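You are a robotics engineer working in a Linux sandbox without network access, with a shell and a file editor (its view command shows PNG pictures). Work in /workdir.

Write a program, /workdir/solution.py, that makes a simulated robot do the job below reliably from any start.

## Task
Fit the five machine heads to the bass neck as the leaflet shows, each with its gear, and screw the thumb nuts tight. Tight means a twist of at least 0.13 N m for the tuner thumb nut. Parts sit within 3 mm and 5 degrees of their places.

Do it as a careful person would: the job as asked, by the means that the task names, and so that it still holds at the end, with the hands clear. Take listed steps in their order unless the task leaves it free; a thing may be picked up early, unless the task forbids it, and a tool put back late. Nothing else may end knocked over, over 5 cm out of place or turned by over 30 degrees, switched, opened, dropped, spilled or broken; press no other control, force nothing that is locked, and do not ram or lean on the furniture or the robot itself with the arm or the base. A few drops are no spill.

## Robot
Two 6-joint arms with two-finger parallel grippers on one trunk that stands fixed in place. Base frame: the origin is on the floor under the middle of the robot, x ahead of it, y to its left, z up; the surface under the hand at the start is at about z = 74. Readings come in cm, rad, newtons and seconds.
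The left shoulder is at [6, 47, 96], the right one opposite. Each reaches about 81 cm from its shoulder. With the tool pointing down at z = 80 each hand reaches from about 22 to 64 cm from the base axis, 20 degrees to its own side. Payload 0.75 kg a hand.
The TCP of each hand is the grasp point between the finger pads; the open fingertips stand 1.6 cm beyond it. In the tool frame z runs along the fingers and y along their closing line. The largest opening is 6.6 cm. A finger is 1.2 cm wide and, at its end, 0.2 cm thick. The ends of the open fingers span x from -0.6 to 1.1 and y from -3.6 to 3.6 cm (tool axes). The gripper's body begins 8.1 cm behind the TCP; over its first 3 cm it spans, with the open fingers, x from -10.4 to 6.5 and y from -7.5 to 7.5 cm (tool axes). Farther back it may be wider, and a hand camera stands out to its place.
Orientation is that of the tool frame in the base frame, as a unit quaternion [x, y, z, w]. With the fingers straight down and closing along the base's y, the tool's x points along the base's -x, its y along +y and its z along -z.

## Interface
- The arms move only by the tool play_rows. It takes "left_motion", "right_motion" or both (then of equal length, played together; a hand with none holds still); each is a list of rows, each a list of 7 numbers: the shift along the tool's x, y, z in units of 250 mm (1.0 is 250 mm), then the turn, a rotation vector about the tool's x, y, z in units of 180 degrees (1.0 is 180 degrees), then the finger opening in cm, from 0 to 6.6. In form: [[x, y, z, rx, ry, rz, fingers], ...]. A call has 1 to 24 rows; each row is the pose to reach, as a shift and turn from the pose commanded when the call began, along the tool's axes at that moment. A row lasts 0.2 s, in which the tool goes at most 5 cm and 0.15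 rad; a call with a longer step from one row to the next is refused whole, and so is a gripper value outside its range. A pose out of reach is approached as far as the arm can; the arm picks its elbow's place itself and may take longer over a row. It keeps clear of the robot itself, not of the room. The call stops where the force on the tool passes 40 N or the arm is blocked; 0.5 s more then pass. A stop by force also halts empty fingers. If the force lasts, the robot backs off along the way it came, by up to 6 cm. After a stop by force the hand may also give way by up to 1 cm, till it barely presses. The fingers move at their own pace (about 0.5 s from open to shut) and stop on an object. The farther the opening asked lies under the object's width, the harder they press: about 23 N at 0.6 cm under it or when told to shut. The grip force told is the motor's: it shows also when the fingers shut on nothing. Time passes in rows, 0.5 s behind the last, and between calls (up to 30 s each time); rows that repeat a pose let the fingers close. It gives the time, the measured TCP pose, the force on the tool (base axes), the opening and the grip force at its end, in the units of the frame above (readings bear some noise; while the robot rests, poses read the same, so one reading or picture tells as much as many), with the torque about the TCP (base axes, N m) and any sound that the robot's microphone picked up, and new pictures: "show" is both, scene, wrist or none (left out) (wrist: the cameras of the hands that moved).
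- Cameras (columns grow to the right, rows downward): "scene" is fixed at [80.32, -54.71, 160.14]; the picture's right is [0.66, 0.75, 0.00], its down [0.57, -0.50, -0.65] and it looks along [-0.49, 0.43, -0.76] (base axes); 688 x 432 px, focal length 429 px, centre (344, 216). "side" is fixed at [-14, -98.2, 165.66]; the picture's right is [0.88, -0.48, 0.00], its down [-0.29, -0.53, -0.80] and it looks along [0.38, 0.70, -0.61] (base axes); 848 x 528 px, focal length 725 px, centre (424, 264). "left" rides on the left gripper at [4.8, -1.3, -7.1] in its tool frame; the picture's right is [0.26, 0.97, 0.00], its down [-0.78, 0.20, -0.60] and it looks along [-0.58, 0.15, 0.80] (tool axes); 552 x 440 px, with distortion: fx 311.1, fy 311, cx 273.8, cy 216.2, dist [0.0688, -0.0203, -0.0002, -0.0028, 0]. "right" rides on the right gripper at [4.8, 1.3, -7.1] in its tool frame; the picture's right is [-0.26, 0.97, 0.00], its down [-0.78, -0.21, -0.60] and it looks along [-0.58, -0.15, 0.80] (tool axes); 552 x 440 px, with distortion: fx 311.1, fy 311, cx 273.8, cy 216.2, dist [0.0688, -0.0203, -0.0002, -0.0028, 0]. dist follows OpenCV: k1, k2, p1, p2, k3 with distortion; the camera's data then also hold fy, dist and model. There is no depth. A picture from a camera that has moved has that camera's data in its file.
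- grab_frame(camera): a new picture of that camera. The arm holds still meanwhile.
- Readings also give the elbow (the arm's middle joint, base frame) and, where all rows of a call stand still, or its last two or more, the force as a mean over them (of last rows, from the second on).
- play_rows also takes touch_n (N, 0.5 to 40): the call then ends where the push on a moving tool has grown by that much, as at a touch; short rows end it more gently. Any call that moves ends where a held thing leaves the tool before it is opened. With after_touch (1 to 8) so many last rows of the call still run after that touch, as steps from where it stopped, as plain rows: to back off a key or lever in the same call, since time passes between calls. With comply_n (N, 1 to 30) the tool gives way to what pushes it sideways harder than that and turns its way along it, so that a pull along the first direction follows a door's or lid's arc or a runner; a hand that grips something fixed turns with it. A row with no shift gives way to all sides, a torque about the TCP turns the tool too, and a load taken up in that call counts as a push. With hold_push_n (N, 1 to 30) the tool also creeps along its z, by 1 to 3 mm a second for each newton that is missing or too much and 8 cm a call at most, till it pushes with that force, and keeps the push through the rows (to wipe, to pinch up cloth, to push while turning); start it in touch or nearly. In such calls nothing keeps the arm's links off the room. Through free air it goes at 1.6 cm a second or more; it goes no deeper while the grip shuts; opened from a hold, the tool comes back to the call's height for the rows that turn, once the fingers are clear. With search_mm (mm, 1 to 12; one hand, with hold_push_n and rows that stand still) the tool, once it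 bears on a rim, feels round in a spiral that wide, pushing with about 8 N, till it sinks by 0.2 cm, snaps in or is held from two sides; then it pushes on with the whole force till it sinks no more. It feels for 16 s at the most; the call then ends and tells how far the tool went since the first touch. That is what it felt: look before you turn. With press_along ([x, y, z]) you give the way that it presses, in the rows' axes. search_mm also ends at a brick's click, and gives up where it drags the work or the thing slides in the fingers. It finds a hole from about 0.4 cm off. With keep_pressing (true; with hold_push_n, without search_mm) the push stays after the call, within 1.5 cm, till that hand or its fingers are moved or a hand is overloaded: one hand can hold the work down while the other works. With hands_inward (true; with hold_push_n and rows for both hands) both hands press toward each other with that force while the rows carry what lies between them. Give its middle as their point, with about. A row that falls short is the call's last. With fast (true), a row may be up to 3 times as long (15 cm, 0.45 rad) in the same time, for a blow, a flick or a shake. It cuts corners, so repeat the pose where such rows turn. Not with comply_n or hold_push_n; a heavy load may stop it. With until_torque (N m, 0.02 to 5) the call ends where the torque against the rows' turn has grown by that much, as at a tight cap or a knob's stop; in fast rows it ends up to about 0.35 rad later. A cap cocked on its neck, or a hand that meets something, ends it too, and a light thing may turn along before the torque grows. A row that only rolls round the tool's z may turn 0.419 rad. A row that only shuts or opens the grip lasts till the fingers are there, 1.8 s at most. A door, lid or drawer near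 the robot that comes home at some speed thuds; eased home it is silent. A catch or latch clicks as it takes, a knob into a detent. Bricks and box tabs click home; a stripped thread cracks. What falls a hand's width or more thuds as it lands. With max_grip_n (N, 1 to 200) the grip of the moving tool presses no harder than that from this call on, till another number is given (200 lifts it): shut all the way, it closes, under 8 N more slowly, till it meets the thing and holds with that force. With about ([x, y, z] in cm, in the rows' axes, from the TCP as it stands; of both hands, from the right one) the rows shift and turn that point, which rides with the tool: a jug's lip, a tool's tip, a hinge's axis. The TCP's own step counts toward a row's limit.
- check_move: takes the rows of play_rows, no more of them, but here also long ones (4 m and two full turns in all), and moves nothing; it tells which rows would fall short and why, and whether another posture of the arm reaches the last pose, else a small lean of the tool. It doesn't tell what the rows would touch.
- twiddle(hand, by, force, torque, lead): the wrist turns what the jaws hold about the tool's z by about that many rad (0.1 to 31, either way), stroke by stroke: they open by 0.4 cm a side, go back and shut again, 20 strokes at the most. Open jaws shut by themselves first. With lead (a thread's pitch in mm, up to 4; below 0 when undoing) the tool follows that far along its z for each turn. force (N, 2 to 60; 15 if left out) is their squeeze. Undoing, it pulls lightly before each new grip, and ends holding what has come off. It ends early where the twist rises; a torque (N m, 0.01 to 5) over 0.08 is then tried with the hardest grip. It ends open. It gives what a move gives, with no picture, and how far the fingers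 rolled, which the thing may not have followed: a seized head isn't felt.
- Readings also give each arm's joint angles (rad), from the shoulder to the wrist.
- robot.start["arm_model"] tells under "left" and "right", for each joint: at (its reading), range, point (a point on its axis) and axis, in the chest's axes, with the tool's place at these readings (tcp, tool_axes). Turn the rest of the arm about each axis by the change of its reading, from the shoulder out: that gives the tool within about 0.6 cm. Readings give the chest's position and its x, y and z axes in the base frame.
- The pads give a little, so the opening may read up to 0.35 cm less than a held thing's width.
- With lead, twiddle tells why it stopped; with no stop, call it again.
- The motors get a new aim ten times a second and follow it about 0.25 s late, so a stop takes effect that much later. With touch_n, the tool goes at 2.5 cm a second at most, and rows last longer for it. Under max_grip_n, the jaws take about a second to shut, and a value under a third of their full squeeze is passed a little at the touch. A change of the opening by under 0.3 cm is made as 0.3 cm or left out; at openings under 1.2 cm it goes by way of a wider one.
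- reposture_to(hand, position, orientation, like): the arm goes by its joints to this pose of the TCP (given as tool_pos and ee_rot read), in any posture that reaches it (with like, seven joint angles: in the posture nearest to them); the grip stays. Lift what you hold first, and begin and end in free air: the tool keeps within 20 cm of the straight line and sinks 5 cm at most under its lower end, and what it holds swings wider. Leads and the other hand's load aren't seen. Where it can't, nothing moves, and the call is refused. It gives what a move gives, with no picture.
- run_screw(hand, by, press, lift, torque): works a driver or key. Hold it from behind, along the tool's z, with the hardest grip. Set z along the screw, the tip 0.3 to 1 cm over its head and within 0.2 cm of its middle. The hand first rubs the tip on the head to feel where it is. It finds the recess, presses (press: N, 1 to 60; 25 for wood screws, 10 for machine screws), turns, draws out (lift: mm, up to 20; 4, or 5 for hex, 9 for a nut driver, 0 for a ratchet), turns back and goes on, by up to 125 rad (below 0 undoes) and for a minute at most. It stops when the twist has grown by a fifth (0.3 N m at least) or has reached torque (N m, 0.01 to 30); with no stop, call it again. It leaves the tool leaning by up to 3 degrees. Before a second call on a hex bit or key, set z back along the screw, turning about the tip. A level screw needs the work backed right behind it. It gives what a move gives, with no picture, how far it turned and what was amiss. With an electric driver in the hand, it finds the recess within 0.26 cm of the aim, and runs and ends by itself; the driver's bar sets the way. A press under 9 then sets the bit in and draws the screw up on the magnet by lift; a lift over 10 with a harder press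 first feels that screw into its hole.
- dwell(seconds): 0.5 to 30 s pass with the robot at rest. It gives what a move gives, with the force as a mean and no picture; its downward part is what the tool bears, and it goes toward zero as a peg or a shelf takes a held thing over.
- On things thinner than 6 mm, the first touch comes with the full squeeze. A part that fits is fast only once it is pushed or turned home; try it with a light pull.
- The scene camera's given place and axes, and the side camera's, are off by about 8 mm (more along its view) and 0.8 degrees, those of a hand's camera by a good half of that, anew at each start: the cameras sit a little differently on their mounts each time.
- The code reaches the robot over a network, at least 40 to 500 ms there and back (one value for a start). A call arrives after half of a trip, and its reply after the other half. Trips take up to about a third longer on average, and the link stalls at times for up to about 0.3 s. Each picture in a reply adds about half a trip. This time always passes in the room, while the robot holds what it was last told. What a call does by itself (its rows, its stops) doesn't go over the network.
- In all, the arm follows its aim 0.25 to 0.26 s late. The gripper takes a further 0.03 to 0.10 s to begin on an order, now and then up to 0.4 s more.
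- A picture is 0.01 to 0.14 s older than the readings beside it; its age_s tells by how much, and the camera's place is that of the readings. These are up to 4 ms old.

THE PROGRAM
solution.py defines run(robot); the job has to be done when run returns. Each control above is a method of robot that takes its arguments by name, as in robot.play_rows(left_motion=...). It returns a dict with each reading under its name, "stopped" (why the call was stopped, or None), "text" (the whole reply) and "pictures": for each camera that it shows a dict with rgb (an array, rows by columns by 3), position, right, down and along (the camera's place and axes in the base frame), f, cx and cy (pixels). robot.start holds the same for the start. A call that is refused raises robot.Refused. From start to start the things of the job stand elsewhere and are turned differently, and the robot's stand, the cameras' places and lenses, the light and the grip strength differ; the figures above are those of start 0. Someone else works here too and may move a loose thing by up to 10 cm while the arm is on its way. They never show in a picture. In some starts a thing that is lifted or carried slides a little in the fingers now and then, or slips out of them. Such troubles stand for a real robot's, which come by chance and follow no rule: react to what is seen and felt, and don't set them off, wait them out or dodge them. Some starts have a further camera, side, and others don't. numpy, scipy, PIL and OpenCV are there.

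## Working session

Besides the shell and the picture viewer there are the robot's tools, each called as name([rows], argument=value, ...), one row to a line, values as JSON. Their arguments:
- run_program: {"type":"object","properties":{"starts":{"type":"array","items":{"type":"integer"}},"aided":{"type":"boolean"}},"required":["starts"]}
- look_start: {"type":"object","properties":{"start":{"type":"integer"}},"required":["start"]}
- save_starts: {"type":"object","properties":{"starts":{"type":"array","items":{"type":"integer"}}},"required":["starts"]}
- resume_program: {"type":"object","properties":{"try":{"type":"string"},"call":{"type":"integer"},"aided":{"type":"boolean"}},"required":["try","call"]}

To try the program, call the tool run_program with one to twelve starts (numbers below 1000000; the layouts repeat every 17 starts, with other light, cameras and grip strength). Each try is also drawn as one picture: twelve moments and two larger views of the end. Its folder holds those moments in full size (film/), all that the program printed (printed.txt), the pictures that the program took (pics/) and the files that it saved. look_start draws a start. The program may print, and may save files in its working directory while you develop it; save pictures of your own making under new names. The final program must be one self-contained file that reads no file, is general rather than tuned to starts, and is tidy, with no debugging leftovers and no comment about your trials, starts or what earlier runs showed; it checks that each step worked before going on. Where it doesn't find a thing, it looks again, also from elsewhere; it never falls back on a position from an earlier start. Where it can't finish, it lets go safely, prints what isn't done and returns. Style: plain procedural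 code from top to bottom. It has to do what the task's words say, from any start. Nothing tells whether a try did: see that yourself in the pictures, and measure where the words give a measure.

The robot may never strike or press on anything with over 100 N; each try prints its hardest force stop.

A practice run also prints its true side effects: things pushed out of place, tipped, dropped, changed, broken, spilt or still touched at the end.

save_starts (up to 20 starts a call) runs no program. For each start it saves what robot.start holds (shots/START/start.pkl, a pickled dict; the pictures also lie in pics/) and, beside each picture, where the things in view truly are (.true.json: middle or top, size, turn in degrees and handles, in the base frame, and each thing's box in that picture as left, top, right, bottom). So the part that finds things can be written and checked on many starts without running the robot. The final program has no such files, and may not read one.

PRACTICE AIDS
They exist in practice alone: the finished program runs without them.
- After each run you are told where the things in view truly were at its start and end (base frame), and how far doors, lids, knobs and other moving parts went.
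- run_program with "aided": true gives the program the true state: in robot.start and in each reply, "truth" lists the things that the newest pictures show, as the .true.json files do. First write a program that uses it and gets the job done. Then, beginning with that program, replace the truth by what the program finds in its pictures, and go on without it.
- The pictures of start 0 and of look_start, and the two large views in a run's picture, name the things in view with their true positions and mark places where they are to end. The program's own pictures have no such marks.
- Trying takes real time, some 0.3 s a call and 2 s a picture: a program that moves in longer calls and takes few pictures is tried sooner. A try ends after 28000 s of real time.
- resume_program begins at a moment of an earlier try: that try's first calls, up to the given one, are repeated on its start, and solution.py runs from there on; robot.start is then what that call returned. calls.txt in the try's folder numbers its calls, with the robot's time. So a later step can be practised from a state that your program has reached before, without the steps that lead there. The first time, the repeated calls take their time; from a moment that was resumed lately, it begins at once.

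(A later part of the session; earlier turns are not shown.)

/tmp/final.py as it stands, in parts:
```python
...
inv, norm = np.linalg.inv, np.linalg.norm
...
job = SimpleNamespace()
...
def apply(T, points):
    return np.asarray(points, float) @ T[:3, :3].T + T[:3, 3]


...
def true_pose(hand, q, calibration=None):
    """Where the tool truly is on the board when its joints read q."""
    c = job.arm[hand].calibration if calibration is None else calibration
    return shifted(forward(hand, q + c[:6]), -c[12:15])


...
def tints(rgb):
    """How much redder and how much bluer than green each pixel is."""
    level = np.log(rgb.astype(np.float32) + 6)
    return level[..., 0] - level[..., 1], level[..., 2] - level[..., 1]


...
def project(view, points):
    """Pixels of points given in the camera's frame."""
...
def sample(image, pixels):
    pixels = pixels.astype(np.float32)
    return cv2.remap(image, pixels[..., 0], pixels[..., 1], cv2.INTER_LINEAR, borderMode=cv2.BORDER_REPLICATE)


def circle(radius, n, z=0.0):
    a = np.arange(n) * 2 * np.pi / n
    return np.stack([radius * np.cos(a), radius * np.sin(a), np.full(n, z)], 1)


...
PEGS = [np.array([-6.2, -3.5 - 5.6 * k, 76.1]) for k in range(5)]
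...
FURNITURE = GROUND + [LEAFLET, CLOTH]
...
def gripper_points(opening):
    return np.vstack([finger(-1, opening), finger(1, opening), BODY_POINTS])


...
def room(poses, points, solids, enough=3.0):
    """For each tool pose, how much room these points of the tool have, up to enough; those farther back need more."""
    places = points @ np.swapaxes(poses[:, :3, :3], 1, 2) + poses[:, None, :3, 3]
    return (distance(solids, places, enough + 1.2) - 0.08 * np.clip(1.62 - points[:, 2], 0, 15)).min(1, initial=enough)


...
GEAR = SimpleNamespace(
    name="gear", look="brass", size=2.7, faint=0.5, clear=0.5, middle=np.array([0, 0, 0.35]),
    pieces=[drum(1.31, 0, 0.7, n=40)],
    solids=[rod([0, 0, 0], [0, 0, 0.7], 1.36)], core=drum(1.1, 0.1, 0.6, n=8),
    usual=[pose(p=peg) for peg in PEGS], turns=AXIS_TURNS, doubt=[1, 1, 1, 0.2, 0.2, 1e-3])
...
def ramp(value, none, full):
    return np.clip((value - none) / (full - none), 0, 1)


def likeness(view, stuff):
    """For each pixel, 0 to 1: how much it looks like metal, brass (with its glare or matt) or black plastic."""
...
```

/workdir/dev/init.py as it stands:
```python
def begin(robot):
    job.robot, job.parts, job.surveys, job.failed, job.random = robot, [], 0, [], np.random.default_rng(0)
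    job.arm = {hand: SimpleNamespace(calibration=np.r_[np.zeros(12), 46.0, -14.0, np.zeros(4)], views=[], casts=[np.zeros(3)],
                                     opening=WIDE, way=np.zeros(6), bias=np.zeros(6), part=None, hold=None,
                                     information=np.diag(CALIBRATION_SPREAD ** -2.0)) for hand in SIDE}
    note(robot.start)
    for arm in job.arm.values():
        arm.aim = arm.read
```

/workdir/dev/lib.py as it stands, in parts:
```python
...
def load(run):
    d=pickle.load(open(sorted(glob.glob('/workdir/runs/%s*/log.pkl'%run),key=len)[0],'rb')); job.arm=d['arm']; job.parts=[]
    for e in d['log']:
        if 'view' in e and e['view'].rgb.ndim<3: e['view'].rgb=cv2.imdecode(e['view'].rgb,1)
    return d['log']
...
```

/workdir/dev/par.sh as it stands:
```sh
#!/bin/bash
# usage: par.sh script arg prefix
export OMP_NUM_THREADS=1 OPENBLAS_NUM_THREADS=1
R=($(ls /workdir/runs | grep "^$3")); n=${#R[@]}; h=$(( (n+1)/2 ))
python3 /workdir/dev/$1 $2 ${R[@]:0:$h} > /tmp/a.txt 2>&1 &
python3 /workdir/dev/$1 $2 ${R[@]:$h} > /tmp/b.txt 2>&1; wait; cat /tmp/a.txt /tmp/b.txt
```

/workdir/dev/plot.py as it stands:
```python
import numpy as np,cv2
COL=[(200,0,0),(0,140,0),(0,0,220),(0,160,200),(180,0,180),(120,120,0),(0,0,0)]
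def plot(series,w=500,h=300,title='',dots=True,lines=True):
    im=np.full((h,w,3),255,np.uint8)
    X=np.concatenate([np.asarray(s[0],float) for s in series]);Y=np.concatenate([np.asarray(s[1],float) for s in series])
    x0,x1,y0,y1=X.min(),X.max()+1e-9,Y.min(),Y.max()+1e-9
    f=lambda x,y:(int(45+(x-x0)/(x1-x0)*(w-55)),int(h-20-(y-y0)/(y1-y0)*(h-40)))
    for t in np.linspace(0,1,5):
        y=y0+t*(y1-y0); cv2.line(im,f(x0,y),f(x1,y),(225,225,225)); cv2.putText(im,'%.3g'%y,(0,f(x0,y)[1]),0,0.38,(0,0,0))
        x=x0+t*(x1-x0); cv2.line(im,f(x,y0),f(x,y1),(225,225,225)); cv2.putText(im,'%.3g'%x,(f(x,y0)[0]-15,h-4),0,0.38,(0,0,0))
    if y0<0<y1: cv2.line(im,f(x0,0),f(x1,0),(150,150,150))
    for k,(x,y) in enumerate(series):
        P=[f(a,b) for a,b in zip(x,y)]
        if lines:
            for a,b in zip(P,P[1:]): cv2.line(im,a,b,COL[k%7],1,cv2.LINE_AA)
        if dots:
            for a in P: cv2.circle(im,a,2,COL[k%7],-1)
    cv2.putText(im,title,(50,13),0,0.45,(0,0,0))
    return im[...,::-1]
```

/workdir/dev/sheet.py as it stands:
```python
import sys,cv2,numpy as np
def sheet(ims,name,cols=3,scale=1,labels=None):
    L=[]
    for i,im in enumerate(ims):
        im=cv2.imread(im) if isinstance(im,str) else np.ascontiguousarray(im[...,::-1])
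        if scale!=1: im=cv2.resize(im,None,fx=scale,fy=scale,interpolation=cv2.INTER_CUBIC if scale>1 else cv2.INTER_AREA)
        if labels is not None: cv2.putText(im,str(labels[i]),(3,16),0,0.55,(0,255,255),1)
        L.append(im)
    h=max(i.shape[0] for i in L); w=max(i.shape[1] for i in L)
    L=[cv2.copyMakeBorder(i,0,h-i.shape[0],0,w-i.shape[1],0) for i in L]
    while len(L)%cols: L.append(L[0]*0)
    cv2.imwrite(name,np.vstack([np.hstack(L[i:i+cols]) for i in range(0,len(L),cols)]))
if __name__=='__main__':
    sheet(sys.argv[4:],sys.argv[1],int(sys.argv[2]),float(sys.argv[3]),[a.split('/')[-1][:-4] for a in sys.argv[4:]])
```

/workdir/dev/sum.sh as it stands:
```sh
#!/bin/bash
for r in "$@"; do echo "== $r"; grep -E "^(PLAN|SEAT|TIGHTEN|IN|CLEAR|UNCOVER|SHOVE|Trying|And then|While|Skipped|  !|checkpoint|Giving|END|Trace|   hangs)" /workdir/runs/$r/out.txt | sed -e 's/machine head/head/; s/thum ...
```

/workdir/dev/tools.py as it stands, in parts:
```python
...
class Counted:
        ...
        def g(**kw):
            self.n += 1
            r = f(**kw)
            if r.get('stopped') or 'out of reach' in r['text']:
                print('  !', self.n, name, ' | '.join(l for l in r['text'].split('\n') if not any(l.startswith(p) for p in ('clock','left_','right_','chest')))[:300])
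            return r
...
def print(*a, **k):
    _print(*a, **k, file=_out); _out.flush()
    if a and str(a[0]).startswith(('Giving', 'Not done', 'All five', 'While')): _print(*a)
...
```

```bash
cd /workdir && cat > dev/t_peak.py <<'E'
import sys,re,numpy as np
rows=[]
for run in sys.argv[1:]:
    cur=None
    for l in open('/workdir/runs/%s/out.txt'%run):
        if l.startswith('TIGHTEN'): cur=dict(run=run,h=l.strip(),idle=[],g=[],w=[]); rows.append(cur)
        m=re.match(r'   stroke \d+ (\w+) a \S+ Mz (\S+) w (\S+)',l)
        if m and cur is not None and 'done' not in cur:
            if m[1]=='idle': cur['idle'].append(float(m[2]))
            else: cur['g'].append(float(m[2])); cur['w'].append(float(m[3]))
        if l.startswith('SEAT') and cur: cur['done']=1
out=[]
for r in rows:
    if not r['g']: continue
    i=np.median(r['idle']); g=np.array(r['g'][-12:])-i
    out.append((np.sort(g)[-3:].mean(),g.max(),min(r['w'][-9:]),max(r['w'][-9:]),r['run'],r['h']))
for o in sorted(out)[:12]: print('%.2f %.2f w %.2f..%.2f'%o[:4],*o[4:])
print(len(out),np.percentile([o[0] for o in out],[5,25,50,75,95]).round(2))
E
python3 dev/t_peak.py $(ls runs | grep '^05[05]_'); grep -n 'TIGHTEN 701' -A200 runs/055_start108/out.txt | grep -B32 -m1 SEAT | cut -c1-150
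```

```text
0.08 0.12 w 1.59..1.66 055_start108 TIGHTEN 957 t2354 1 right lean -35.0 half 0.79 cost 0.18
0.08 0.11 w 1.56..1.67 050_start24 TIGHTEN 892 t1890 1 right lean -46.0 half 0.52 cost 0.96
0.13 0.14 w 1.57..1.67 050_start63 TIGHTEN 968 t2259 0 right lean -52.0 half 0.26 cost 2.74
0.14 0.14 w 1.55..1.66 055_start114 TIGHTEN 710 t1504 0 right lean -52.0 half 0.26 cost 2.63
0.15 0.16 w 1.55..1.64 055_start111 TIGHTEN 1118 t2409 0 left lean -35.0 half 0.79 cost 0.18
0.15 0.19 w 1.40..1.61 055_start108 TIGHTEN 701 t1606 0 left lean -41.0 half 0.79 cost 0.47
0.15 0.23 w 1.58..1.65 050_start25 TIGHTEN 557 t1204 0 left lean -41.0 half 0.79 cost 0.45
0.16 0.17 w 1.58..1.68 055_start111 TIGHTEN 1213 t2684 0 left lean -28.0 half 0.79 cost 0.23
0.16 0.19 w 1.59..1.66 055_start114 TIGHTEN 1190 t2512 2 right lean -41.0 half 0.79 cost 0.43
0.17 0.19 w 1.58..1.67 050_start25 TIGHTEN 639 t1443 0 right lean -41.0 half 0.79 cost 0.56
0.17 0.19 w 1.59..1.70 055_start106 TIGHTEN 968 t2485 1 left lean -35.0 half 0.79 cost 0.21
0.18 0.18 w 1.58..1.69 050_start19 TIGHTEN 1226 t2928 4 left lean -20.0 half 0.79 cost 0.11
124 [0.15 0.21 0.23 0.26 0.29]
398-   stroke 755 grip a 0.15 Mz 0.01 w 1.66 g 28 F [  8.  -10.1  -5.4] at [-0.04 -0.07  0.06] 
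399-   stroke 756 grip a -0.15 Mz 0.10 w 1.66 g 28 F [-10.3   8.1   2.5] at [-0.1  -0.12  0.06] 
400-   stroke 757 grip a -0.44 Mz 0.14 w 1.66 g 28 F [-12.1   7.9   3.9] at [-0.16 -0.16  0.07] 
401-   firm 0
402-   stroke 759 grip a 0.15 Mz 0.10 w 1.64 g 28 F [ 11.5 -14.7  -6.6] at [-0.07 -0.04 -0.08] 
403-   stroke 760 grip a -0.15 Mz 0.11 w 1.64 g 28 F [-4.6  2.5  2.1] at [-0.11 -0.12 -0.08] 
404-   stroke 761 grip a -0.44 Mz 0.09 w 1.64 g 28 F [-14.    9.5   2.5] at [-0.17 -0.23 -0.09] 
405-   firm 0
406-   stroke 763 grip a 0.15 Mz 0.06 w 1.59 g 28 F [ 7.5 -9.8 -2.4] at [-0.02 -0.05  0.1 ] 
407-   stroke 764 grip a -0.15 Mz 0.06 w 1.59 g 29 F [-11.9   8.6   3.3] at [-0.07 -0.06  0.1 ] 
408-   stroke 765 grip a -0.44 Mz 0.13 w 1.59 g 28 F [-11.5   8.5   4.1] at [-0.14 -0.09  0.1 ] 
409-   firm 0
410-   stroke 767 grip a 0.15 Mz 0.09 w 1.59 g 28 F [  7.7 -11.4  -3.2] at [ 0.07 -0.13  0.08] 
411-   stroke 768 grip a -0.15 Mz 0.12 w 1.59 g 28 F [-13.    8.6   4.4] at [-0.03 -0.14  0.08] 
412-   stroke 769 grip a -0.44 Mz 0.11 w 1.59 g 28 F [-12.    7.2   3.9] at [-0.12 -0.18  0.07] 
413-   firm 0
414-   stroke 771 grip a 0.15 Mz 0.09 w 1.59 g 29 F [  9.2 -13.   -4.6] at [-0.02 -0.13 -0.02] 
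415-   stroke 772 grip a -0.15 Mz 0.07 w 1.59 g 28 F [-10.8   8.    2.8] at [-0.09 -0.18 -0.02] 
416-   stroke 773 grip a -0.44 Mz 0.20 w 1.59 g 28 F [-13.4   8.6   3.1] at [-0.16 -0.26 -0.  ] 
417-   firm 0
418-   stroke 775 grip a 0.15 Mz 0.16 w 1.59 g 28 F [ 10.7 -14.9  -5.1] at [ 0.02 -0.15  0.14] 
419-   stroke 776 grip a -0.15 Mz 0.21 w 1.61 g 28 F [-7.6  4.4  2.2] at [-0.06 -0.19  0.18] 
420-   stroke 777 grip a -0.44 Mz 0.23 w 1.43 g 28 F [-10.4   4.4   3.5] at [-0.04 -0.47  0.43] 
421-   firm 1
422-   stroke 779 grip a 0.15 Mz 0.10 w 1.59 g 27 F [ 10.2 -12.   -6. ] at [ 0.01 -0.12  0.  ] 
423-   stroke 780 grip a -0.15 Mz 0.30 w 1.61 g 28 F [-9.9  6.3  1.4] at [-0.03 -0.23  0.03] 
424-   stroke 781 grip a -0.44 Mz 0.17 w 1.46 g 28 F [-10.1   4.7   3.1] at [-0.08 -0.45  0.34] 
425-   firm 2
426-   stroke 783 grip a 0.15 Mz 0.11 w 1.59 g 28 F [ 10.7 -13.7  -5.3] at [ 0.05 -0.15  0.08] 
427-   stroke 784 grip a -0.15 Mz 0.24 w 1.59 g 28 F [-11.6   7.9   4.9] at [ 0.01 -0.25  0.09] 
428-   stroke 785 grip a -0.44 Mz 0.20 w 1.40 g 28 F [-9.7  4.1  3.5] at [-0.02 -0.56  0.3 ] 
429-   firm 3
430-SEAT thumb nut 0 [ 0.02 -0.02  0.12] [ 4.3 -1.9  0.7] q 0.73
```

```bash
cd /workdir && dev/sum.sh 055_start103 | sed -n 1,150p | cut -c1-130
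```

```text
== 055_start103
checkpoint over call 80 clock 176.2
checkpoint metal0_0 call 80 clock 176.2
PLAN 86 t220 head 0 left plate 41 [-11.6 25. 77.6] tilt 57 [-12.8 14.5 77.5] 1.93 q 0.76
PLAN 110 t268 head 0 right plate 41 [-12.6 14.6 77.6] tilt 57 [ 6.1 17.4 79.6] 0.73 q 0.83
 ! 120 play_rows right joints allow a turn about the tool's z of: [0.873, -5.061] | stopped in row 7 (right hand): the held thing 
Trying again: the right hand was stopped: stopped in row 7 (right hand): the held thing left the tool; the commanded pose is now t
checkpoint metal0_1 call 122 clock 294.8
PLAN 130 t316 head 0 left plate 28 [ 0.5 39.4 78.4] tilt 29 [-12.8 2.5 77.5] 1.76 q 0.79
Trying again: the head sits too crooked in the fingers
checkpoint metal0_2 call 149 clock 361.8
PLAN 155 t375 head 0 left stud -10 [-12.2 39.2 77.6] tilt 57 [ 6.1 17.4 79.2] 2.45 q 0.82
IN head after 0 [-0.02 0. 2.51]
SEAT head 0 [ 0.09 -0.01 0.01] [ 0. -0.5 2. ] q 0.86
checkpoint metal1_0 call 185 clock 442.9
PLAN 191 t458 head 1 right plate 35 [-12.4 14.3 77.6] tilt 57 [ 6.1 11.6 79.6] 1.32 q 0.88
IN head after 0 [ 0. -0.09 2.71]
SEAT head 1 [ 0.08 -0.03 0.01] [0.8 0.2 0.8] q 0.88
checkpoint metal2_0 call 221 clock 516.5
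PLAN 228 t535 head 2 left plate 28 [-8. 26.5 77.6] tilt 57 [ 1.9 9.6 79.6] 0.44 q 0.83
IN head after 2 [-0.03 0.02 2.76]
SEAT head 2 [-0.1 0.06 0.01] [-1.3 -0.7 -0.3] q 0.87
checkpoint metal3_0 call 268 clock 604.3
PLAN 274 t622 head 3 left plate 35 [ 5. 49.9 77.7] tilt 56 [ 1.9 15.4 79.6] 0.53 q 0.83
IN head after 1 [0.03 0.01 2.69]
SEAT head 3 [-0.02 0. 0.06] [0.4 0.2 0.4] q 0.89
checkpoint metal4_0 call 310 clock 687.6
PLAN 317 t707 head 4 left stud and worm 0 [-0.5 52.6 78.6] tilt 3 [ 1.9 21.2 79.2] 0 q 0.90
IN head after 0 [-0.08 0.04 2.5 ]
SEAT head 4 [-0.01 -0.02 0.05] [0.3 0.1 0.1] q 0.87
checkpoint brass0_0 call 345 clock 757.7
Trying again: no gear lies where one was seen
checkpoint brass0_1 call 352 clock 779.2
Trying again: no gear lies where one was seen
checkpoint brass0_2 call 358 clock 798.0
PLAN 365 t819 gear 0 right rim -35 [ -6.3 -14.7 76.1] tilt 0 [ 6.2 17.4 80.2] 0.37 q 0.87
IN gear after 0 [ 0.03 -0.04 0.1 ]
SEAT gear 0 [-0.18 0.03 0.09] [-3.5 1.5 0.4] q 0.83
checkpoint brass1_0 call 394 clock 876.0
Trying again: no gear lies where one was seen
checkpoint brass1_1 call 402 clock 902.1
PLAN 409 t919 gear 1 right rim 20 [ -6.4 -20.3 76. ] tilt 0 [ 6.2 11.5 80.2] 0.12 q 0.87
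IN gear after 0 [-0.14 -0.04 0.03]
SEAT gear 1 [-0.08 -0.01 0.08] [-1.6 -0.2 0.1] q 0.73
checkpoint brass2_0 call 439 clock 981.1
PLAN 445 t997 gear 2 right rim -10 [ -6.4 -26. 76. ] tilt 0 [ 1.8 9.7 80.2] 0.03 q 0.79
Trying again: the gear no longer lies where it was seen
checkpoint brass2_1 call 448 clock 1007.8
Trying again: no gear lies where one was seen
checkpoint brass2_2 call 454 clock 1022.1
 ! 457 play_rows right joints allow a turn about the tool's z of: [4.538, -1.396] | stops so far: 1, the hardest at 40 N | stopped
Trying again: the right hand was stopped: stopped in row 8 (right hand): the force on the tool passed its limit at 40 N (the readi
checkpoint brass2_3 call 457 clock 1035.2
Trying again: no gear lies where one was seen
checkpoint brass2_4 call 465 clock 1055.5
PLAN 498 t1154 gear 2 right rim -10 [-6.3 -3.5 76.1] tilt 0 [ 1.8 9.7 80.2] 0.03 q 0.63
IN gear after 0 [-0.09 -0.27 -0.11]
SEAT gear 2 [0.18 0.02 0.1 ] [ 0.2 0.5 -0.3] q 0.29
SEAT gear 2 [0.18 0.01 0.12] [-0.1 -0.5 0.9] q 0.56
checkpoint brass3_0 call 534 clock 1224.3
Trying again: no gear lies where one was seen
checkpoint brass3_1 call 540 clock 1238.3
Trying again: no gear lies where one was seen
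checkpoint brass3_2 call 546 clock 1260.1
PLAN 578 t1360 gear 3 right rim 46 [-5.8 -8.9 76.6] tilt 84 [ 1.9 15.4 80.2] 0.6 q 0.52
Trying again: the gear no longer lies where it was seen
checkpoint brass3_3 call 580 clock 1367.0
Trying again: no gear lies where one was seen
checkpoint brass3_4 call 586 clock 1383.3
Trying again: no gear lies where one was seen
checkpoint brass3_5 call 592 clock 1403.0
PLAN 598 t1420 gear 3 right rim 20 [ -6.4 -25.9 76. ] tilt 0 [ 1.9 15.4 80.2] 0.13 q 0.62
 ! 612 play_rows right joints allow a turn about the tool's z of: [4.189, -1.745] | stops so far: 1, the hardest at 40 N | stopped
Trying again: the right hand was stopped: stopped in row 5 (right hand): the held thing left the tool; the commanded pose is now t
checkpoint brass3_6 call 619 clock 1461.1
Trying again: no gear lies where one was seen
checkpoint brass3_7 call 625 clock 1478.1
checkpoint brass3_8 call 673 clock 1628.1
Trying again: no gear lies where one was seen
checkpoint brass3_9 call 728 clock 1791.5
Trying again: no gear lies where one was seen
checkpoint brass3_10 call 737 clock 1818.9
PLAN 769 t1917 gear 3 right rim 46 [-5.8 -9. 76.6] tilt 86 [ 1.9 15.4 80.2] 1.31 q 0.51
Trying again: the gear no longer lies where it was seen
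checkpoint brass3_11 call 771 clock 1924.9
Trying again: no gear lies where one was seen
checkpoint brass3_12 call 777 clock 1941.5
PLAN 783 t1962 gear 3 right rim 20 [-10.2 -25.7 75.3] tilt 0 [ 1.9 15.4 80.2] 0.13 q 0.72
IN gear after 0 [-0.02 0.11 0.04]
SEAT gear 3 [-0.06 0.08 0.09] [ 0.6 1.5 -1.1] q 0.81
checkpoint brass4_0 call 811 clock 2015.6
Trying again: no gear lies where one was seen
checkpoint brass4_1 call 843 clock 2103.3
Trying again: no gear lies where one was seen
checkpoint brass4_2 call 850 clock 2130.9
Trying again: no gear lies where one was seen
checkpoint brass4_3 call 856 clock 2150.5
Trying again: no gear lies where one was seen
checkpoint brass4_4 call 889 clock 2242.9
Trying again: no gear lies where one was seen
checkpoint brass4_5 call 896 clock 2266.4
Trying again: no gear lies where one was seen
checkpoint brass4_6 call 902 clock 2286.1
Trying again: no gear lies where one was seen
checkpoint brass4_7 call 935 clock 2378.4
Trying again: no gear lies where one was seen
checkpoint brass4_8 call 942 clock 2403.9
PLAN 948 t2424 gear 4 right rim -35 [-6.3 -9.1 76.1] tilt 0 [ 1.9 21.2 80.2] 0.37 q 0.57
IN gear after 1 [-0.02 -0.22 0.11]
SEAT gear 4 [0.1 0.02 0.15] [-5.2 1.3 -0.6] q 0.80
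checkpoint black0_0 call 984 clock 2486.7
PLAN 992 t2511 nut 0 right rim 28 [14.3 4.9 75.3] tilt 0 [-10.5 4. 75.3] 1.09 q 0.87
PLAN 1016 t2558 nut 0 left rim -20 [-10.5 4. 75.4] tilt 0 [ 6.2 17.4 80.6] 0.12 q 0.85
 hangs? down 0.69 up 0.29 by 1.11
 hangs? down 0.69 up 0.35 by 0.89
IN nut after 1 [ 0.09 -0.07 -0.02]
SEAT nut 0 [-0.09 0.28 0.66] [-0.3 -3.5 -0.2] q 0.67
checkpoint black0_1 call 1071 clock 2672.4
TIGHTEN 1071 t2672 0 left lean -20 half 0.79 cost 0.06
SEAT nut 0 [-0.11 0.23 0.17] [ 0.2 -1.2 0.9] q 0.55
checkpoint black1_0 call 1161 clock 2928.0
PLAN 1170 t2958 nut 1 right rim -28 [-5.5 0.9 75.3] tilt 0 [ 6.2 11.5 80.6] 0.26 q 0.86
 hangs? down 0.44 up 0.32 by 0.80
IN nut after 0 [ 0.04 0.16 -0.02]
SEAT nut 1 [0.01 0.11 0.41] [ 0.4 -0.6 0.1] q 0.75
checkpoint black1_1 call 1210 clock 3048.0
TIGHTEN 1210 t3048 1 right lean -28 half 0.79 cost 0.14
SEAT nut 1 [0.04 0.09 0. ] [ 2.2 -2.7 -0.9] q 0.72
checkpoint black2_0 call 1318 clock 3350.8
PLAN 1324 t3362 nut 2 right rim 20 [10.8 -0.4 75.3] tilt 0 [ 1.8 9.7 80.6] 0.64 q 0.87
 hangs? down 0.75 up 0.46 by 0.97
IN nut after 0 [0.11 0.04 0.03]
SEAT nut 2 [ 0.26 -0.09 0.49] [-6.3 -1.8 -0.5] q 0.77
checkpoint black2_1 call 1376 clock 3486.7
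TIGHTEN 1376 t3487 2 right lean -10 half 0.79 cost 0.03
SEAT nut 2 [0.25 0.02 0.04] [-0.1 -1.2 0.2] q 0.78
checkpoint black3_0 call 1458 clock 3744.0
PLAN 1464 t3759 nut 3 right rim -28 [-15.2 -6.8 75.4] tilt 0 [ 1.9 15.4 80.6] 0.27 q 0.85
 hangs? down 0.62 up 0.52 by 0.79
IN nut after 0 [ 0.03 -0. -0.05]
SEAT nut 3 [0.24 0.03 0.45] [0.4 0.4 0.5] q 0.76
checkpoint black3_1 call 1505 clock 3851.8
TIGHTEN 1505 t3852 3 left lean -10 half 0.79 cost 0.02
SEAT nut 3 [ 0.25 0.06 -0.03] [ 1.1 -0.6 0.4] q 0.75
checkpoint black4_0 call 1596 clock 4107.6
PLAN 1606 t4139 nut 4 right rim -35 [-11.8 -33.4 75.3] tilt 0 [ 1.9 21.2 80.6] 0.9 q 0.85
 hangs? down 0.62 up 0.38 by 0.86
IN nut after 0 [ 0.03 0.04 -0. ]
SEAT nut 4 [0.25 0.1 0.46] [0.9 0.9 0.3] q 0.74
checkpoint black4_1 call 1655 clock 4252.1
```

```bash
cd /workdir && cat dev/show.py; python3 dev/show.py 055_start103 351,352,358,401,402,540,546,948 3 1.0 2>&1 | tail -3
```

```text
exec(open('/workdir/dev/lib.py').read())
run=sys.argv[1]; tags=sys.argv[2].split(','); cols=int(sys.argv[3]); sc=float(sys.argv[4]); pad=int(sys.argv[5]) if len(sys.argv)>5 else 0
L=load(run)
SH={'metal':HEAD,'brass':GEAR,'black':NUT}; ims=[];lab=[]
for e in L:
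    if 'view' not in e: continue
    if tags!=['all'] and e['tag'] not in tags and str(e['n']) not in tags: continue
    v=e['view']; sh=SH[e.get('shape','metal')]
    if 'H' in e or 'held' in e:
        M=inv(e['C'])@e['H'] if 'H' in e else inv(mount(v.hand))@e['held']
        ims.append(draw(v,M,sh,sc,pad,full=not pad))
    else: ims.append(cv2.resize(v.rgb,None,fx=sc if not pad else 0.6,fy=sc if not pad else 0.6))
    lab.append('%d %s'%(e['n'],e['tag']))
sheet(ims,'v/a.png',cols,labels=lab)
```

View /workdir/v/a.png

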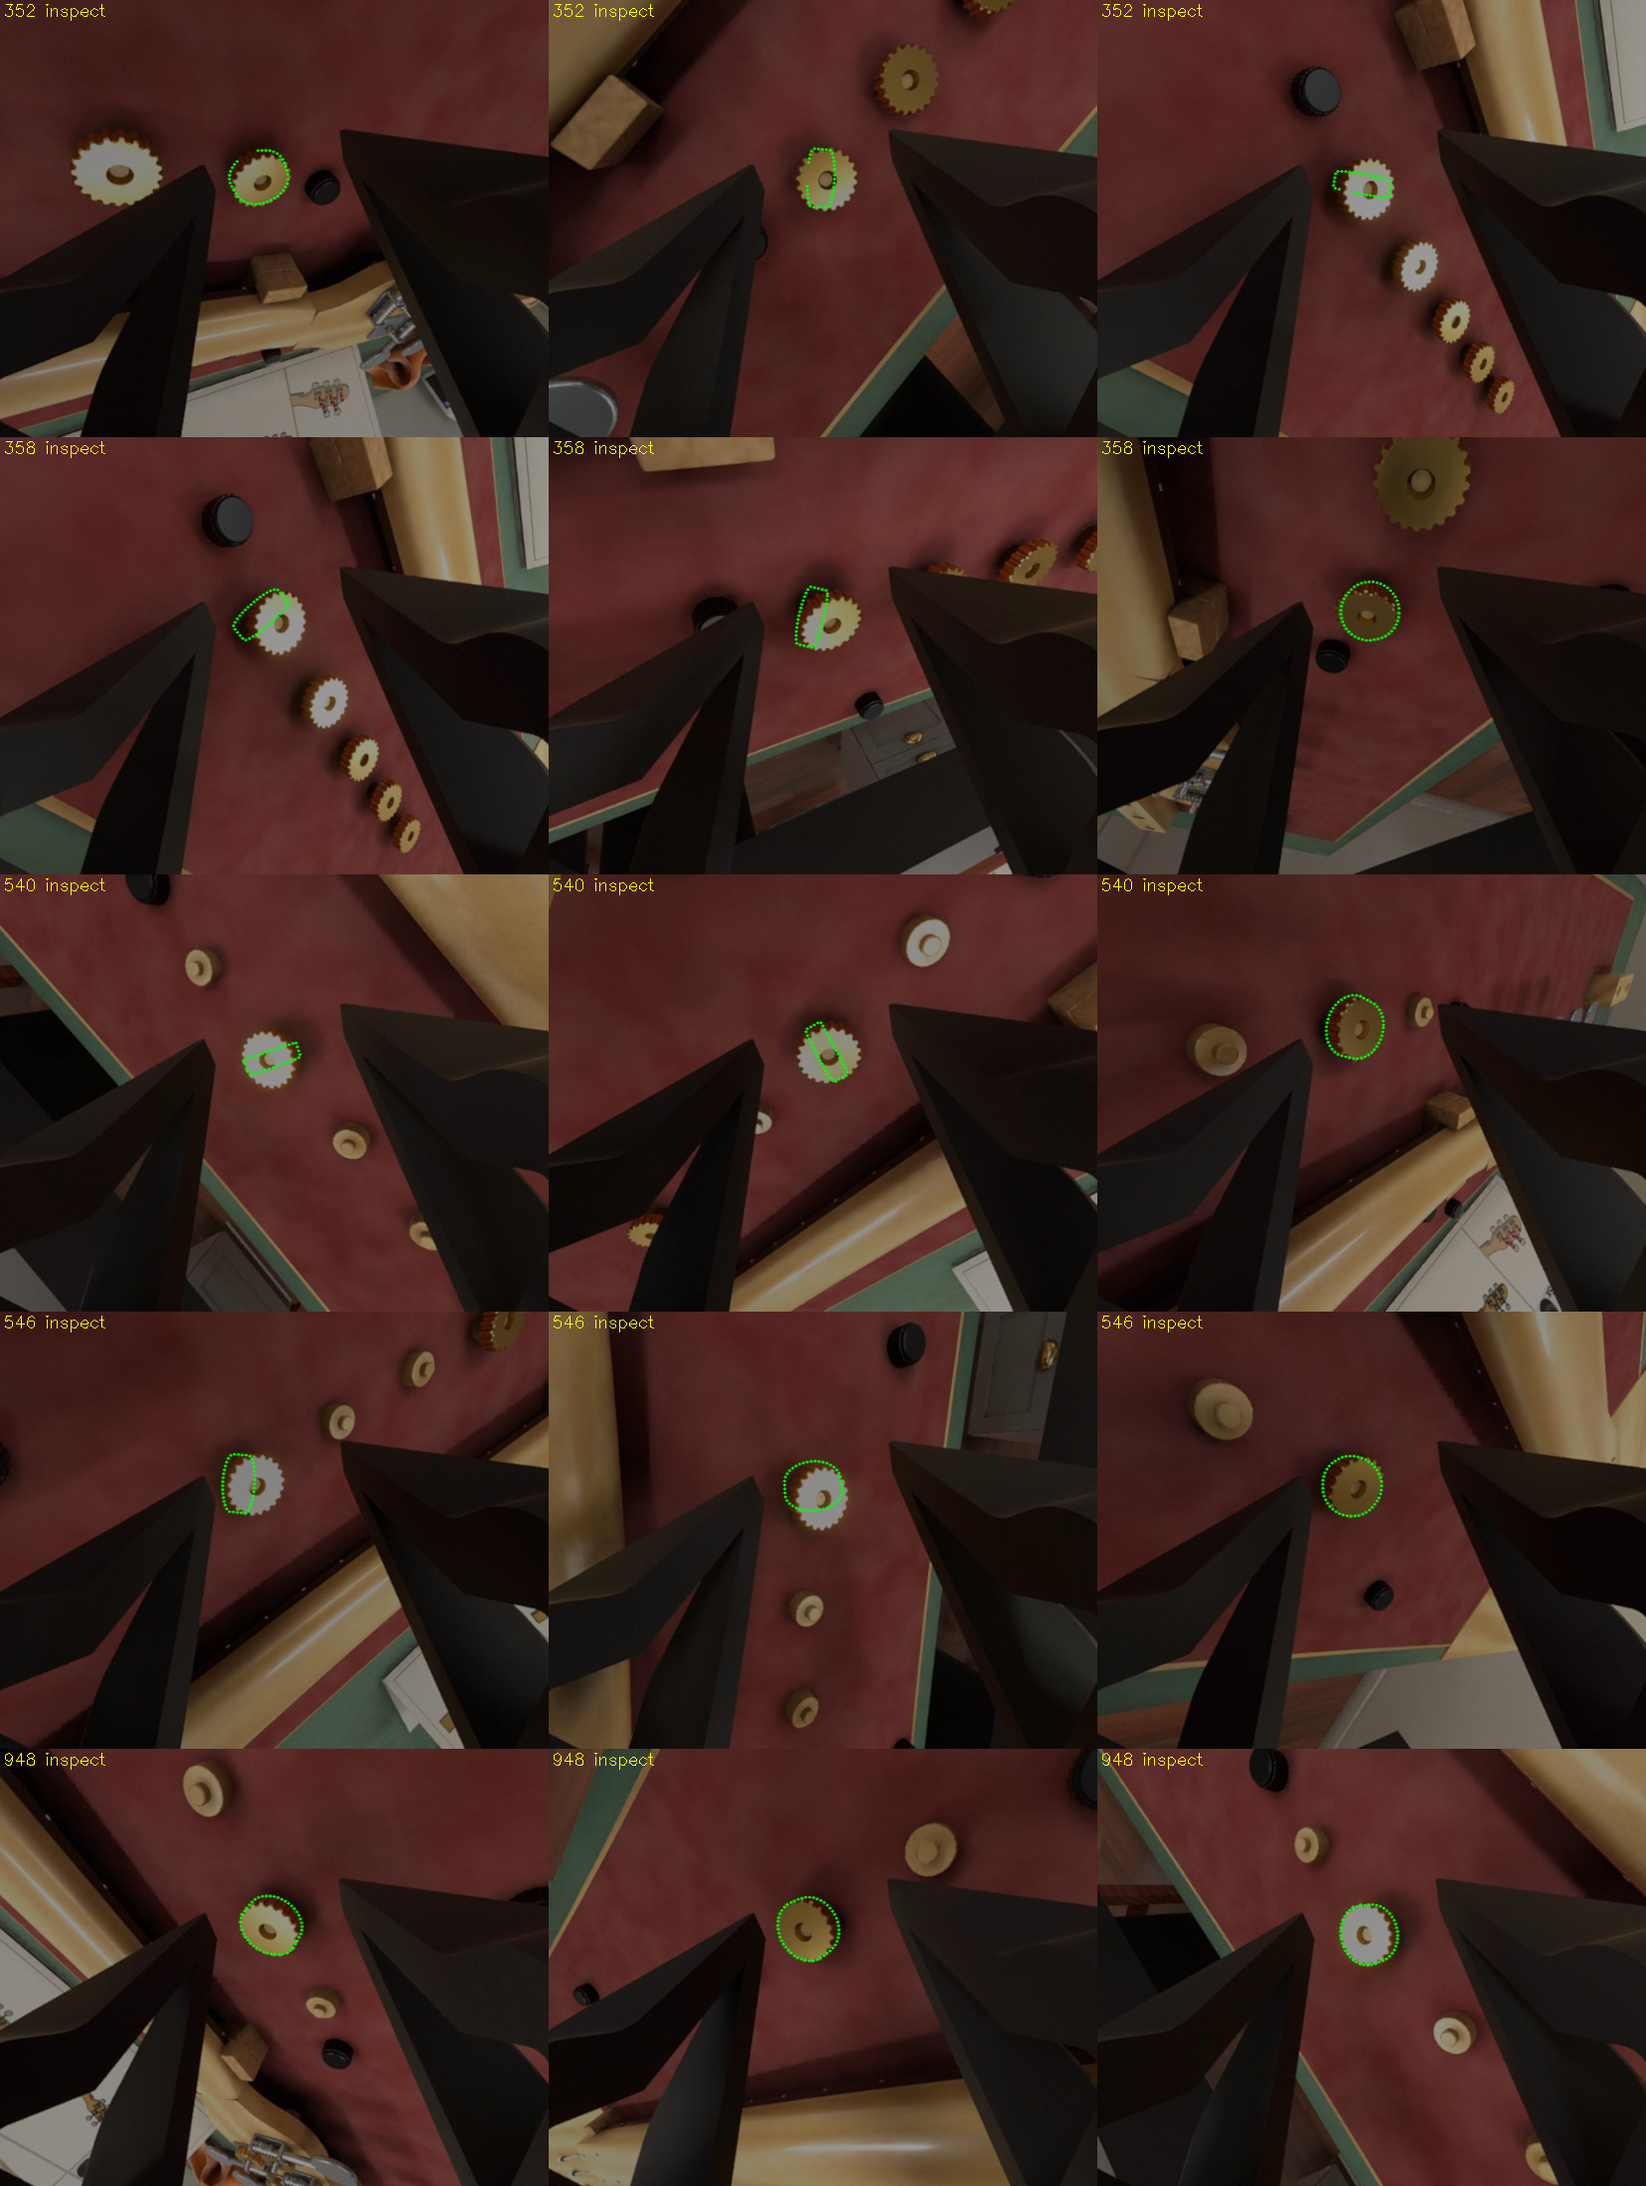

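```bash
cd /workdir && cat > dev/t_glare.py <<'E'
exec(open('/workdir/dev/lib.py').read())
for run in sys.argv[2:]:
    d=pickle.load(open('/workdir/runs/%s/log.pkl'%run,'rb')); job.arm=d['arm']; rows=[]
    for e in d['log']:
        if e['tag']=='inspect' and e['shape']=='brass' and 'H' in e:
            m=apply(e['H'],GEAR.middle); peg=min(PEGS,key=lambda p:norm(p[:2]-m[:2]))
            if norm(peg[:2]-m[:2])>0.8: continue
            v=e['view']; v.rgb=cv2.imdecode(v.rgb,1)
            rgb=cv2.GaussianBlur(v.rgb.astype(np.float32),(0,0),0.7); raw=rgb.copy(); rgb*=1+(v.gains-1)*ramp(rgb.min(2,keepdims=True),250,210)
            px=project(v,apply(inv(e['C']),circle(0.8,24,0.7)+[*m[:2],76.1]))
            c=sample(rgb,px[None])[0]; red,blue=tints(c)
            lk=sample(likeness(v,'brass'),px[None])[0].mean()
            r_,b_=tints(rgb[::4,::4]); mat=(r_>0.4)&(abs(b_)<0.22)
            rows.append((lk,np.median(c[:,1]),np.median(red),np.median(blue),np.percentile(rgb[...,1],99.9),np.median(rgb[::4,::4][mat],0)[0]))
    rows=np.array(rows); print(run,len(rows),'like>0.5: %.2f'%(rows[:,0]>0.5).mean(),'top',np.percentile(rows[:,4],[0,50,100]).round(),'mat',np.percentile(rows[:,5],[0,50,100]).round())
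    for r in rows[np.argsort(rows[:,0])][:5]:
        if r[0]<0.6: print('     like %.2f green %.0f red %.2f blue %.2f top %.0f mat %.0f'%tuple(r))
E
dev/par.sh t_glare.py x 05[05]_
```

```text
050_start17 21 like>0.5: 1.00 top [215. 236. 255.] mat [129. 141. 160.]
050_start18 15 like>0.5: 1.00 top [225. 247. 255.] mat [120. 157. 170.]
     like 0.52 green 218 red 0.14 blue -0.42 top 255 mat 169
     like 0.56 green 246 red 0.03 blue -0.32 top 254 mat 165
050_start19 15 like>0.5: 1.00 top [235. 255. 255.] mat [150. 173. 198.]
050_start20 15 like>0.5: 1.00 top [203. 237. 255.] mat [124. 142. 167.]
050_start21 18 like>0.5: 1.00 top [243. 255. 255.] mat [148. 173. 198.]
050_start24 15 like>0.5: 1.00 top [237. 255. 255.] mat [148. 160. 185.]
050_start25 15 like>0.5: 1.00 top [233. 254. 255.] mat [128. 146. 159.]
050_start30 15 like>0.5: 1.00 top [179. 255. 255.] mat [125. 146. 167.]
050_start31 15 like>0.5: 1.00 top [219. 255. 255.] mat [111. 146. 160.]
050_start32 15 like>0.5: 1.00 top [215. 251. 255.] mat [115. 136. 156.]
050_start33 15 like>0.5: 1.00 top [232. 255. 255.] mat [135. 171. 211.]
050_start63 15 like>0.5: 1.00 top [227. 255. 255.] mat [155. 191. 203.]
055_start102 15 like>0.5: 1.00 top [191. 225. 251.] mat [ 94. 120. 144.]
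055_start103 66 like>0.5: 0.53 top [112. 139. 159.] mat [60. 77. 87.]
     like 0.00 green 150 red -0.02 blue -0.02 top 153 mat 81
     like 0.00 green 135 red -0.02 blue -0.01 top 140 mat 81
     like 0.00 green 134 red -0.02 blue -0.09 top 136 mat 77
     like 0.00 green 138 red -0.02 blue -0.01 top 138 mat 82
     like 0.00 green 145 red -0.02 blue -0.01 top 145 mat 85
055_start105 24 like>0.5: 1.00 top [199. 238. 255.] mat [129. 147. 161.]
055_start106 18 like>0.5: 1.00 top [196. 234. 255.] mat [123. 138. 152.]
055_start107 15 like>0.5: 1.00 top [206. 223. 244.] mat [123. 145. 174.]
055_start108 15 like>0.5: 1.00 top [204. 226. 238.] mat [137. 148. 173.]
     like 0.57 green 202 red 0.02 blue -0.03 top 204 mat 138
055_start109 15 like>0.5: 1.00 top [200. 245. 255.] mat [132. 150. 164.]
055_start111 15 like>0.5: 1.00 top [185. 238. 255.] mat [117. 146. 163.]
055_start112 15 like>0.5: 1.00 top [181. 239. 254.] mat [117. 135. 155.]
055_start113 15 like>0.5: 1.00 top [232. 255. 255.] mat [157. 179. 208.]
055_start114 15 like>0.5: 1.00 top [242. 255. 255.] mat [121. 195. 230.]
055_start115 15 like>0.5: 1.00 top [158. 251. 255.] mat [137. 146. 171.]
```

```bash
cd /workdir && cat > /tmp/t_stop.py <<'E'
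exec(open('/workdir/dev/lib.py').read())
run,n=sys.argv[1],int(sys.argv[2])
L=load(run)
for e in L:
    if e['tag']=='follow' and n-2<=e['n']<=n:
        h=e['hand']; print(e['n'],h,'stopped',str(e['stopped'])[:80],'held',e['held'],'F',e['force'])
        print('  from',true_pose(h,e['q0'])[:3,3].round(1),e['q0'].round(2))
        for q in e['path']: T=true_pose(h,q); print('    ',T[:3,3].round(1),T[:3,2].round(2),q.round(2),'room %.1f'%room(T[None],gripper_points(4.2),FURNITURE,6)[0])
        print('  end',true_pose(h,e['q'])[:3,3].round(1),e['q'].round(2))
E
python3 /tmp/t_stop.py 055_start103 457; grep -n '^45[5-8]' runs/055_start103/calls.txt | cut -c1-300
```

```text
455 right stopped None held False F [-2.8  3.2 16.5]
  from [ -7.5 -22.3  81.1] [ 0.74  0.22  2.46 -1.34  0.61 -2.55]
     [ -7.5 -22.3  84.5] [ 0.54 -0.24 -0.81] [ 0.74  0.09  2.45 -1.15  0.65 -2.78] room 5.7
     [ -6.5 -23.4  87.1] [ 0.52 -0.27 -0.81] [ 0.69  0.02  2.4  -1.01  0.71 -2.89] room 6.0
     [ -5.5 -24.4  87.2] [ 0.5  -0.29 -0.81] [ 0.64  0.04  2.38 -1.    0.71 -2.84] room 6.0
     [ -4.5 -25.6  87.2] [ 0.49 -0.31 -0.81] [ 0.59  0.05  2.35 -0.98  0.72 -2.79] room 6.0
     [ -3.6 -26.8  87.3] [ 0.47 -0.34 -0.82] [ 0.54  0.07  2.33 -0.96  0.72 -2.74] room 6.0
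     [ -2.8 -28.1  87.3] [ 0.45 -0.36 -0.82] [ 0.49  0.08  2.3  -0.95  0.73 -2.69] room 6.0
     [ -1.9 -29.5  87.3] [ 0.43 -0.37 -0.82] [ 0.45  0.1   2.28 -0.93  0.73 -2.64] room 6.0
     [ -1.2 -30.9  87.3] [ 0.41 -0.39 -0.83] [ 0.4   0.11  2.25 -0.92  0.74 -2.59] room 6.0
     [ -0.5 -32.4  87.3] [ 0.38 -0.41 -0.83] [ 0.35  0.13  2.23 -0.9   0.74 -2.54] room 6.0
     [  0.1 -33.9  87.4] [ 0.36 -0.42 -0.83] [ 0.3   0.14  2.2  -0.88  0.75 -2.5 ] room 6.0
     [  0.7 -35.5  87.4] [ 0.34 -0.44 -0.83] [ 0.25  0.16  2.18 -0.87  0.75 -2.45] room 5.9
     [  1.2 -37.1  87.3] [ 0.32 -0.45 -0.84] [ 0.2   0.17  2.15 -0.85  0.75 -2.4 ] room 5.8
     [  1.6 -38.8  87.3] [ 0.29 -0.46 -0.84] [ 0.15  0.19  2.13 -0.83  0.76 -2.35] room 5.7
     [  2.  -40.5  87.3] [ 0.27 -0.47 -0.84] [ 0.1   0.2   2.1  -0.82  0.76 -2.3 ] room 5.7
     [  2.2 -42.3  87.3] [ 0.24 -0.47 -0.85] [ 0.06  0.22  2.08 -0.8   0.77 -2.25] room 5.8
     [  2.4 -44.1  87.3] [ 0.22 -0.48 -0.85] [ 0.01  0.23  2.05 -0.79  0.77 -2.2 ] room 5.8
     [  2.5 -45.9  87.2] [ 0.2  -0.48 -0.85] [-0.04  0.24  2.03 -0.77  0.78 -2.15] room 5.9
     [  2.5 -47.8  87.2] [ 0.17 -0.49 -0.86] [-0.09  0.26  2.   -0.75  0.78 -2.11] room 5.9
     [  2.4 -49.7  87.2] [ 0.15 -0.49 -0.86] [-0.14  0.27  1.98 -0.74  0.79 -2.06] room 5.9
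     [  2.3 -51.6  87.1] [ 0.13 -0.49 -0.86] [-0.19  0.29  1.95 -0.72  0.79 -2.01] room 6.0
     [  2.  -53.5  83.5] [ 0.1  -0.49 -0.87] [-0.24  0.38  1.95 -0.78  0.72 -1.86] room 3.7
     [  2.  -53.5  81.1] [ 0.1  -0.49 -0.87] [-0.24  0.44  1.96 -0.84  0.67 -1.78] room 1.6
  end [  2.2 -53.   81.1] [-0.23  0.44  1.96 -0.83  0.67 -1.78]
457 right stopped stopped in row 8 (right hand): the force on the tool passed its limit at 40 N (t held False F [-1.8 -3.1 -4.8]
  from [  2.2 -53.   81.1] [-0.23  0.44  1.96 -0.83  0.67 -1.78]
     [  1.5 -53.6  80.8] [ 0.07 -0.47 -0.88] [-0.25  0.45  1.95 -0.78  0.69 -1.75] room 1.5
     [  0.8 -54.1  80.5] [ 0.03 -0.45 -0.89] [-0.27  0.46  1.94 -0.73  0.72 -1.71] room 1.7
     [  0.  -54.5  80.2] [-0.01 -0.43 -0.9 ] [-0.29  0.46  1.92 -0.68  0.75 -1.68] room 1.8
     [ -0.6 -54.8  80. ] [-0.04 -0.41 -0.91] [-0.31  0.47  1.91 -0.63  0.77 -1.64] room 2.1
     [ -1.3 -55.1  79.7] [-0.08 -0.38 -0.92] [-0.33  0.48  1.9  -0.58  0.8  -1.61] room 2.3
     [ -1.9 -55.3  79.4] [-0.11 -0.34 -0.93] [-0.35  0.49  1.89 -0.54  0.82 -1.57] room 2.7
     [ -2.6 -55.4  79.2] [-0.14 -0.31 -0.94] [-0.37  0.5   1.87 -0.49  0.85 -1.54] room 3.0
     [ -3.1 -55.5  79. ] [-0.17 -0.27 -0.95] [-0.39  0.51  1.86 -0.44  0.88 -1.5 ] room 3.1
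     [ -3.6 -55.6  78.7] [-0.19 -0.23 -0.96] [-0.41  0.51  1.85 -0.39  0.9  -1.47] room 2.9
     [ -4.1 -55.5  78.6] [-0.21 -0.18 -0.96] [-0.43  0.52  1.84 -0.34  0.93 -1.43] room 2.7
     [ -4.5 -55.5  78.4] [-0.22 -0.14 -0.97] [-0.45  0.53  1.82 -0.29  0.96 -1.4 ] room 2.4
     [ -4.9 -55.4  78.3] [-0.24 -0.09 -0.97] [-0.47  0.54  1.81 -0.24  0.98 -1.36] room 2.1
     [ -5.2 -55.2  78.2] [-0.24 -0.04 -0.97] [-0.49  0.55  1.8  -0.19  1.01 -1.33] room 1.9
     [ -5.5 -55.1  78.1] [-0.25  0.02 -0.97] [-0.51  0.55  1.79 -0.14  1.03 -1.29] room 1.7
     [ -5.6 -54.9  78.1] [-0.25  0.07 -0.97] [-0.53  0.56  1.77 -0.09  1.06 -1.26] room 1.7
     [ -5.8 -54.7  78.1] [-0.24  0.12 -0.96] [-0.55  0.57  1.76 -0.04  1.09 -1.22] room 1.7
     [ -5.8 -54.6  78.1] [-0.23  0.17 -0.96] [-0.57  0.58  1.75  0.01  1.11 -1.18] room 1.8
     [ -5.9 -54.4  78.2] [-0.22  0.23 -0.95] [-0.59  0.59  1.74  0.06  1.14 -1.15] room 1.9
     [ -5.8 -54.2  78.3] [-0.21  0.28 -0.94] [-0.61  0.6   1.73  0.1   1.16 -1.11] room 2.0
     [ -5.7 -54.1  78.4] [-0.19  0.33 -0.93] [-0.63  0.6   1.71  0.15  1.19 -1.08] room 2.1
     [ -5.6 -53.9  78.6] [-0.16  0.38 -0.91] [-0.65  0.61  1.7   0.2   1.22 -1.04] room 2.2
     [ -5.4 -53.9  78.9] [-0.13  0.43 -0.9 ] [-0.67  0.62  1.69  0.25  1.24 -1.01] room 2.3
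     [ -5.1 -53.8  79.2] [-0.1   0.47 -0.88] [-0.69  0.63  1.68  0.3   1.27 -0.97] room 2.4
     [ -4.9 -53.8  79.5] [-0.07  0.51 -0.85] [-0.71  0.64  1.66  0.35  1.3  -0.94] room 2.5
     [ -4.5 -53.8  79.9] [-0.03  0.56 -0.83] [-0.73  0.64  1.65  0.4   1.32 -0.9 ] room 2.7
     [ -4.2 -53.9  80.3] [ 0.01  0.59 -0.81] [-0.75  0.65  1.64  0.45  1.35 -0.87] room 3.0
     [ -3.9 -54.   80.8] [ 0.05  0.63 -0.78] [-0.77  0.66  1.63  0.5   1.37 -0.83] room 3.3
     [ -3.5 -54.2  81.3] [ 0.09  0.66 -0.75] [-0.79  0.67  1.61  0.55  1.4  -0.8 ] room 3.7
     [ -3.1 -54.5  81.8] [ 0.13  0.69 -0.71] [-0.81  0.68  1.6   0.6   1.43 -0.76] room 4.2
     [ -2.7 -54.8  82.4] [ 0.18  0.71 -0.68] [-0.83  0.69  1.59  0.65  1.45 -0.73] room 4.8
     [ -2.4 -55.2  83.1] [ 0.22  0.73 -0.64] [-0.85  0.69  1.58  0.7   1.48 -0.69] room 5.5
     [ -2.  -55.6  83.8] [ 0.27  0.75 -0.6 ] [-0.87  0.7   1.56  0.75  1.5  -0.66] room 6.0
     [ -1.7 -56.2  84.5] [ 0.32  0.76 -0.56] [-0.89  0.71  1.55  0.79  1.53 -0.62] room 6.0
     [ -1.4 -56.7  81.7] [ 0.36  0.77 -0.52] [-0.91  0.8   1.53  0.85  1.51 -0.64] room 3.8
     [ -1.4 -56.7  79.2] [ 0.36  0.77 -0.52] [-0.91  0.86  1.51  0.85  1.48 -0.67] room 1.3
  end [ -0.2 -54.1  79.7] [-0.3   0.48  1.89 -0.56  0.79 -1.6 ]
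455:455 1031.9 s play_rows
456:456 1032.8 s play_rows
457:457 1035.2 s play_rows
458:458 1036.6 s play_rows
```

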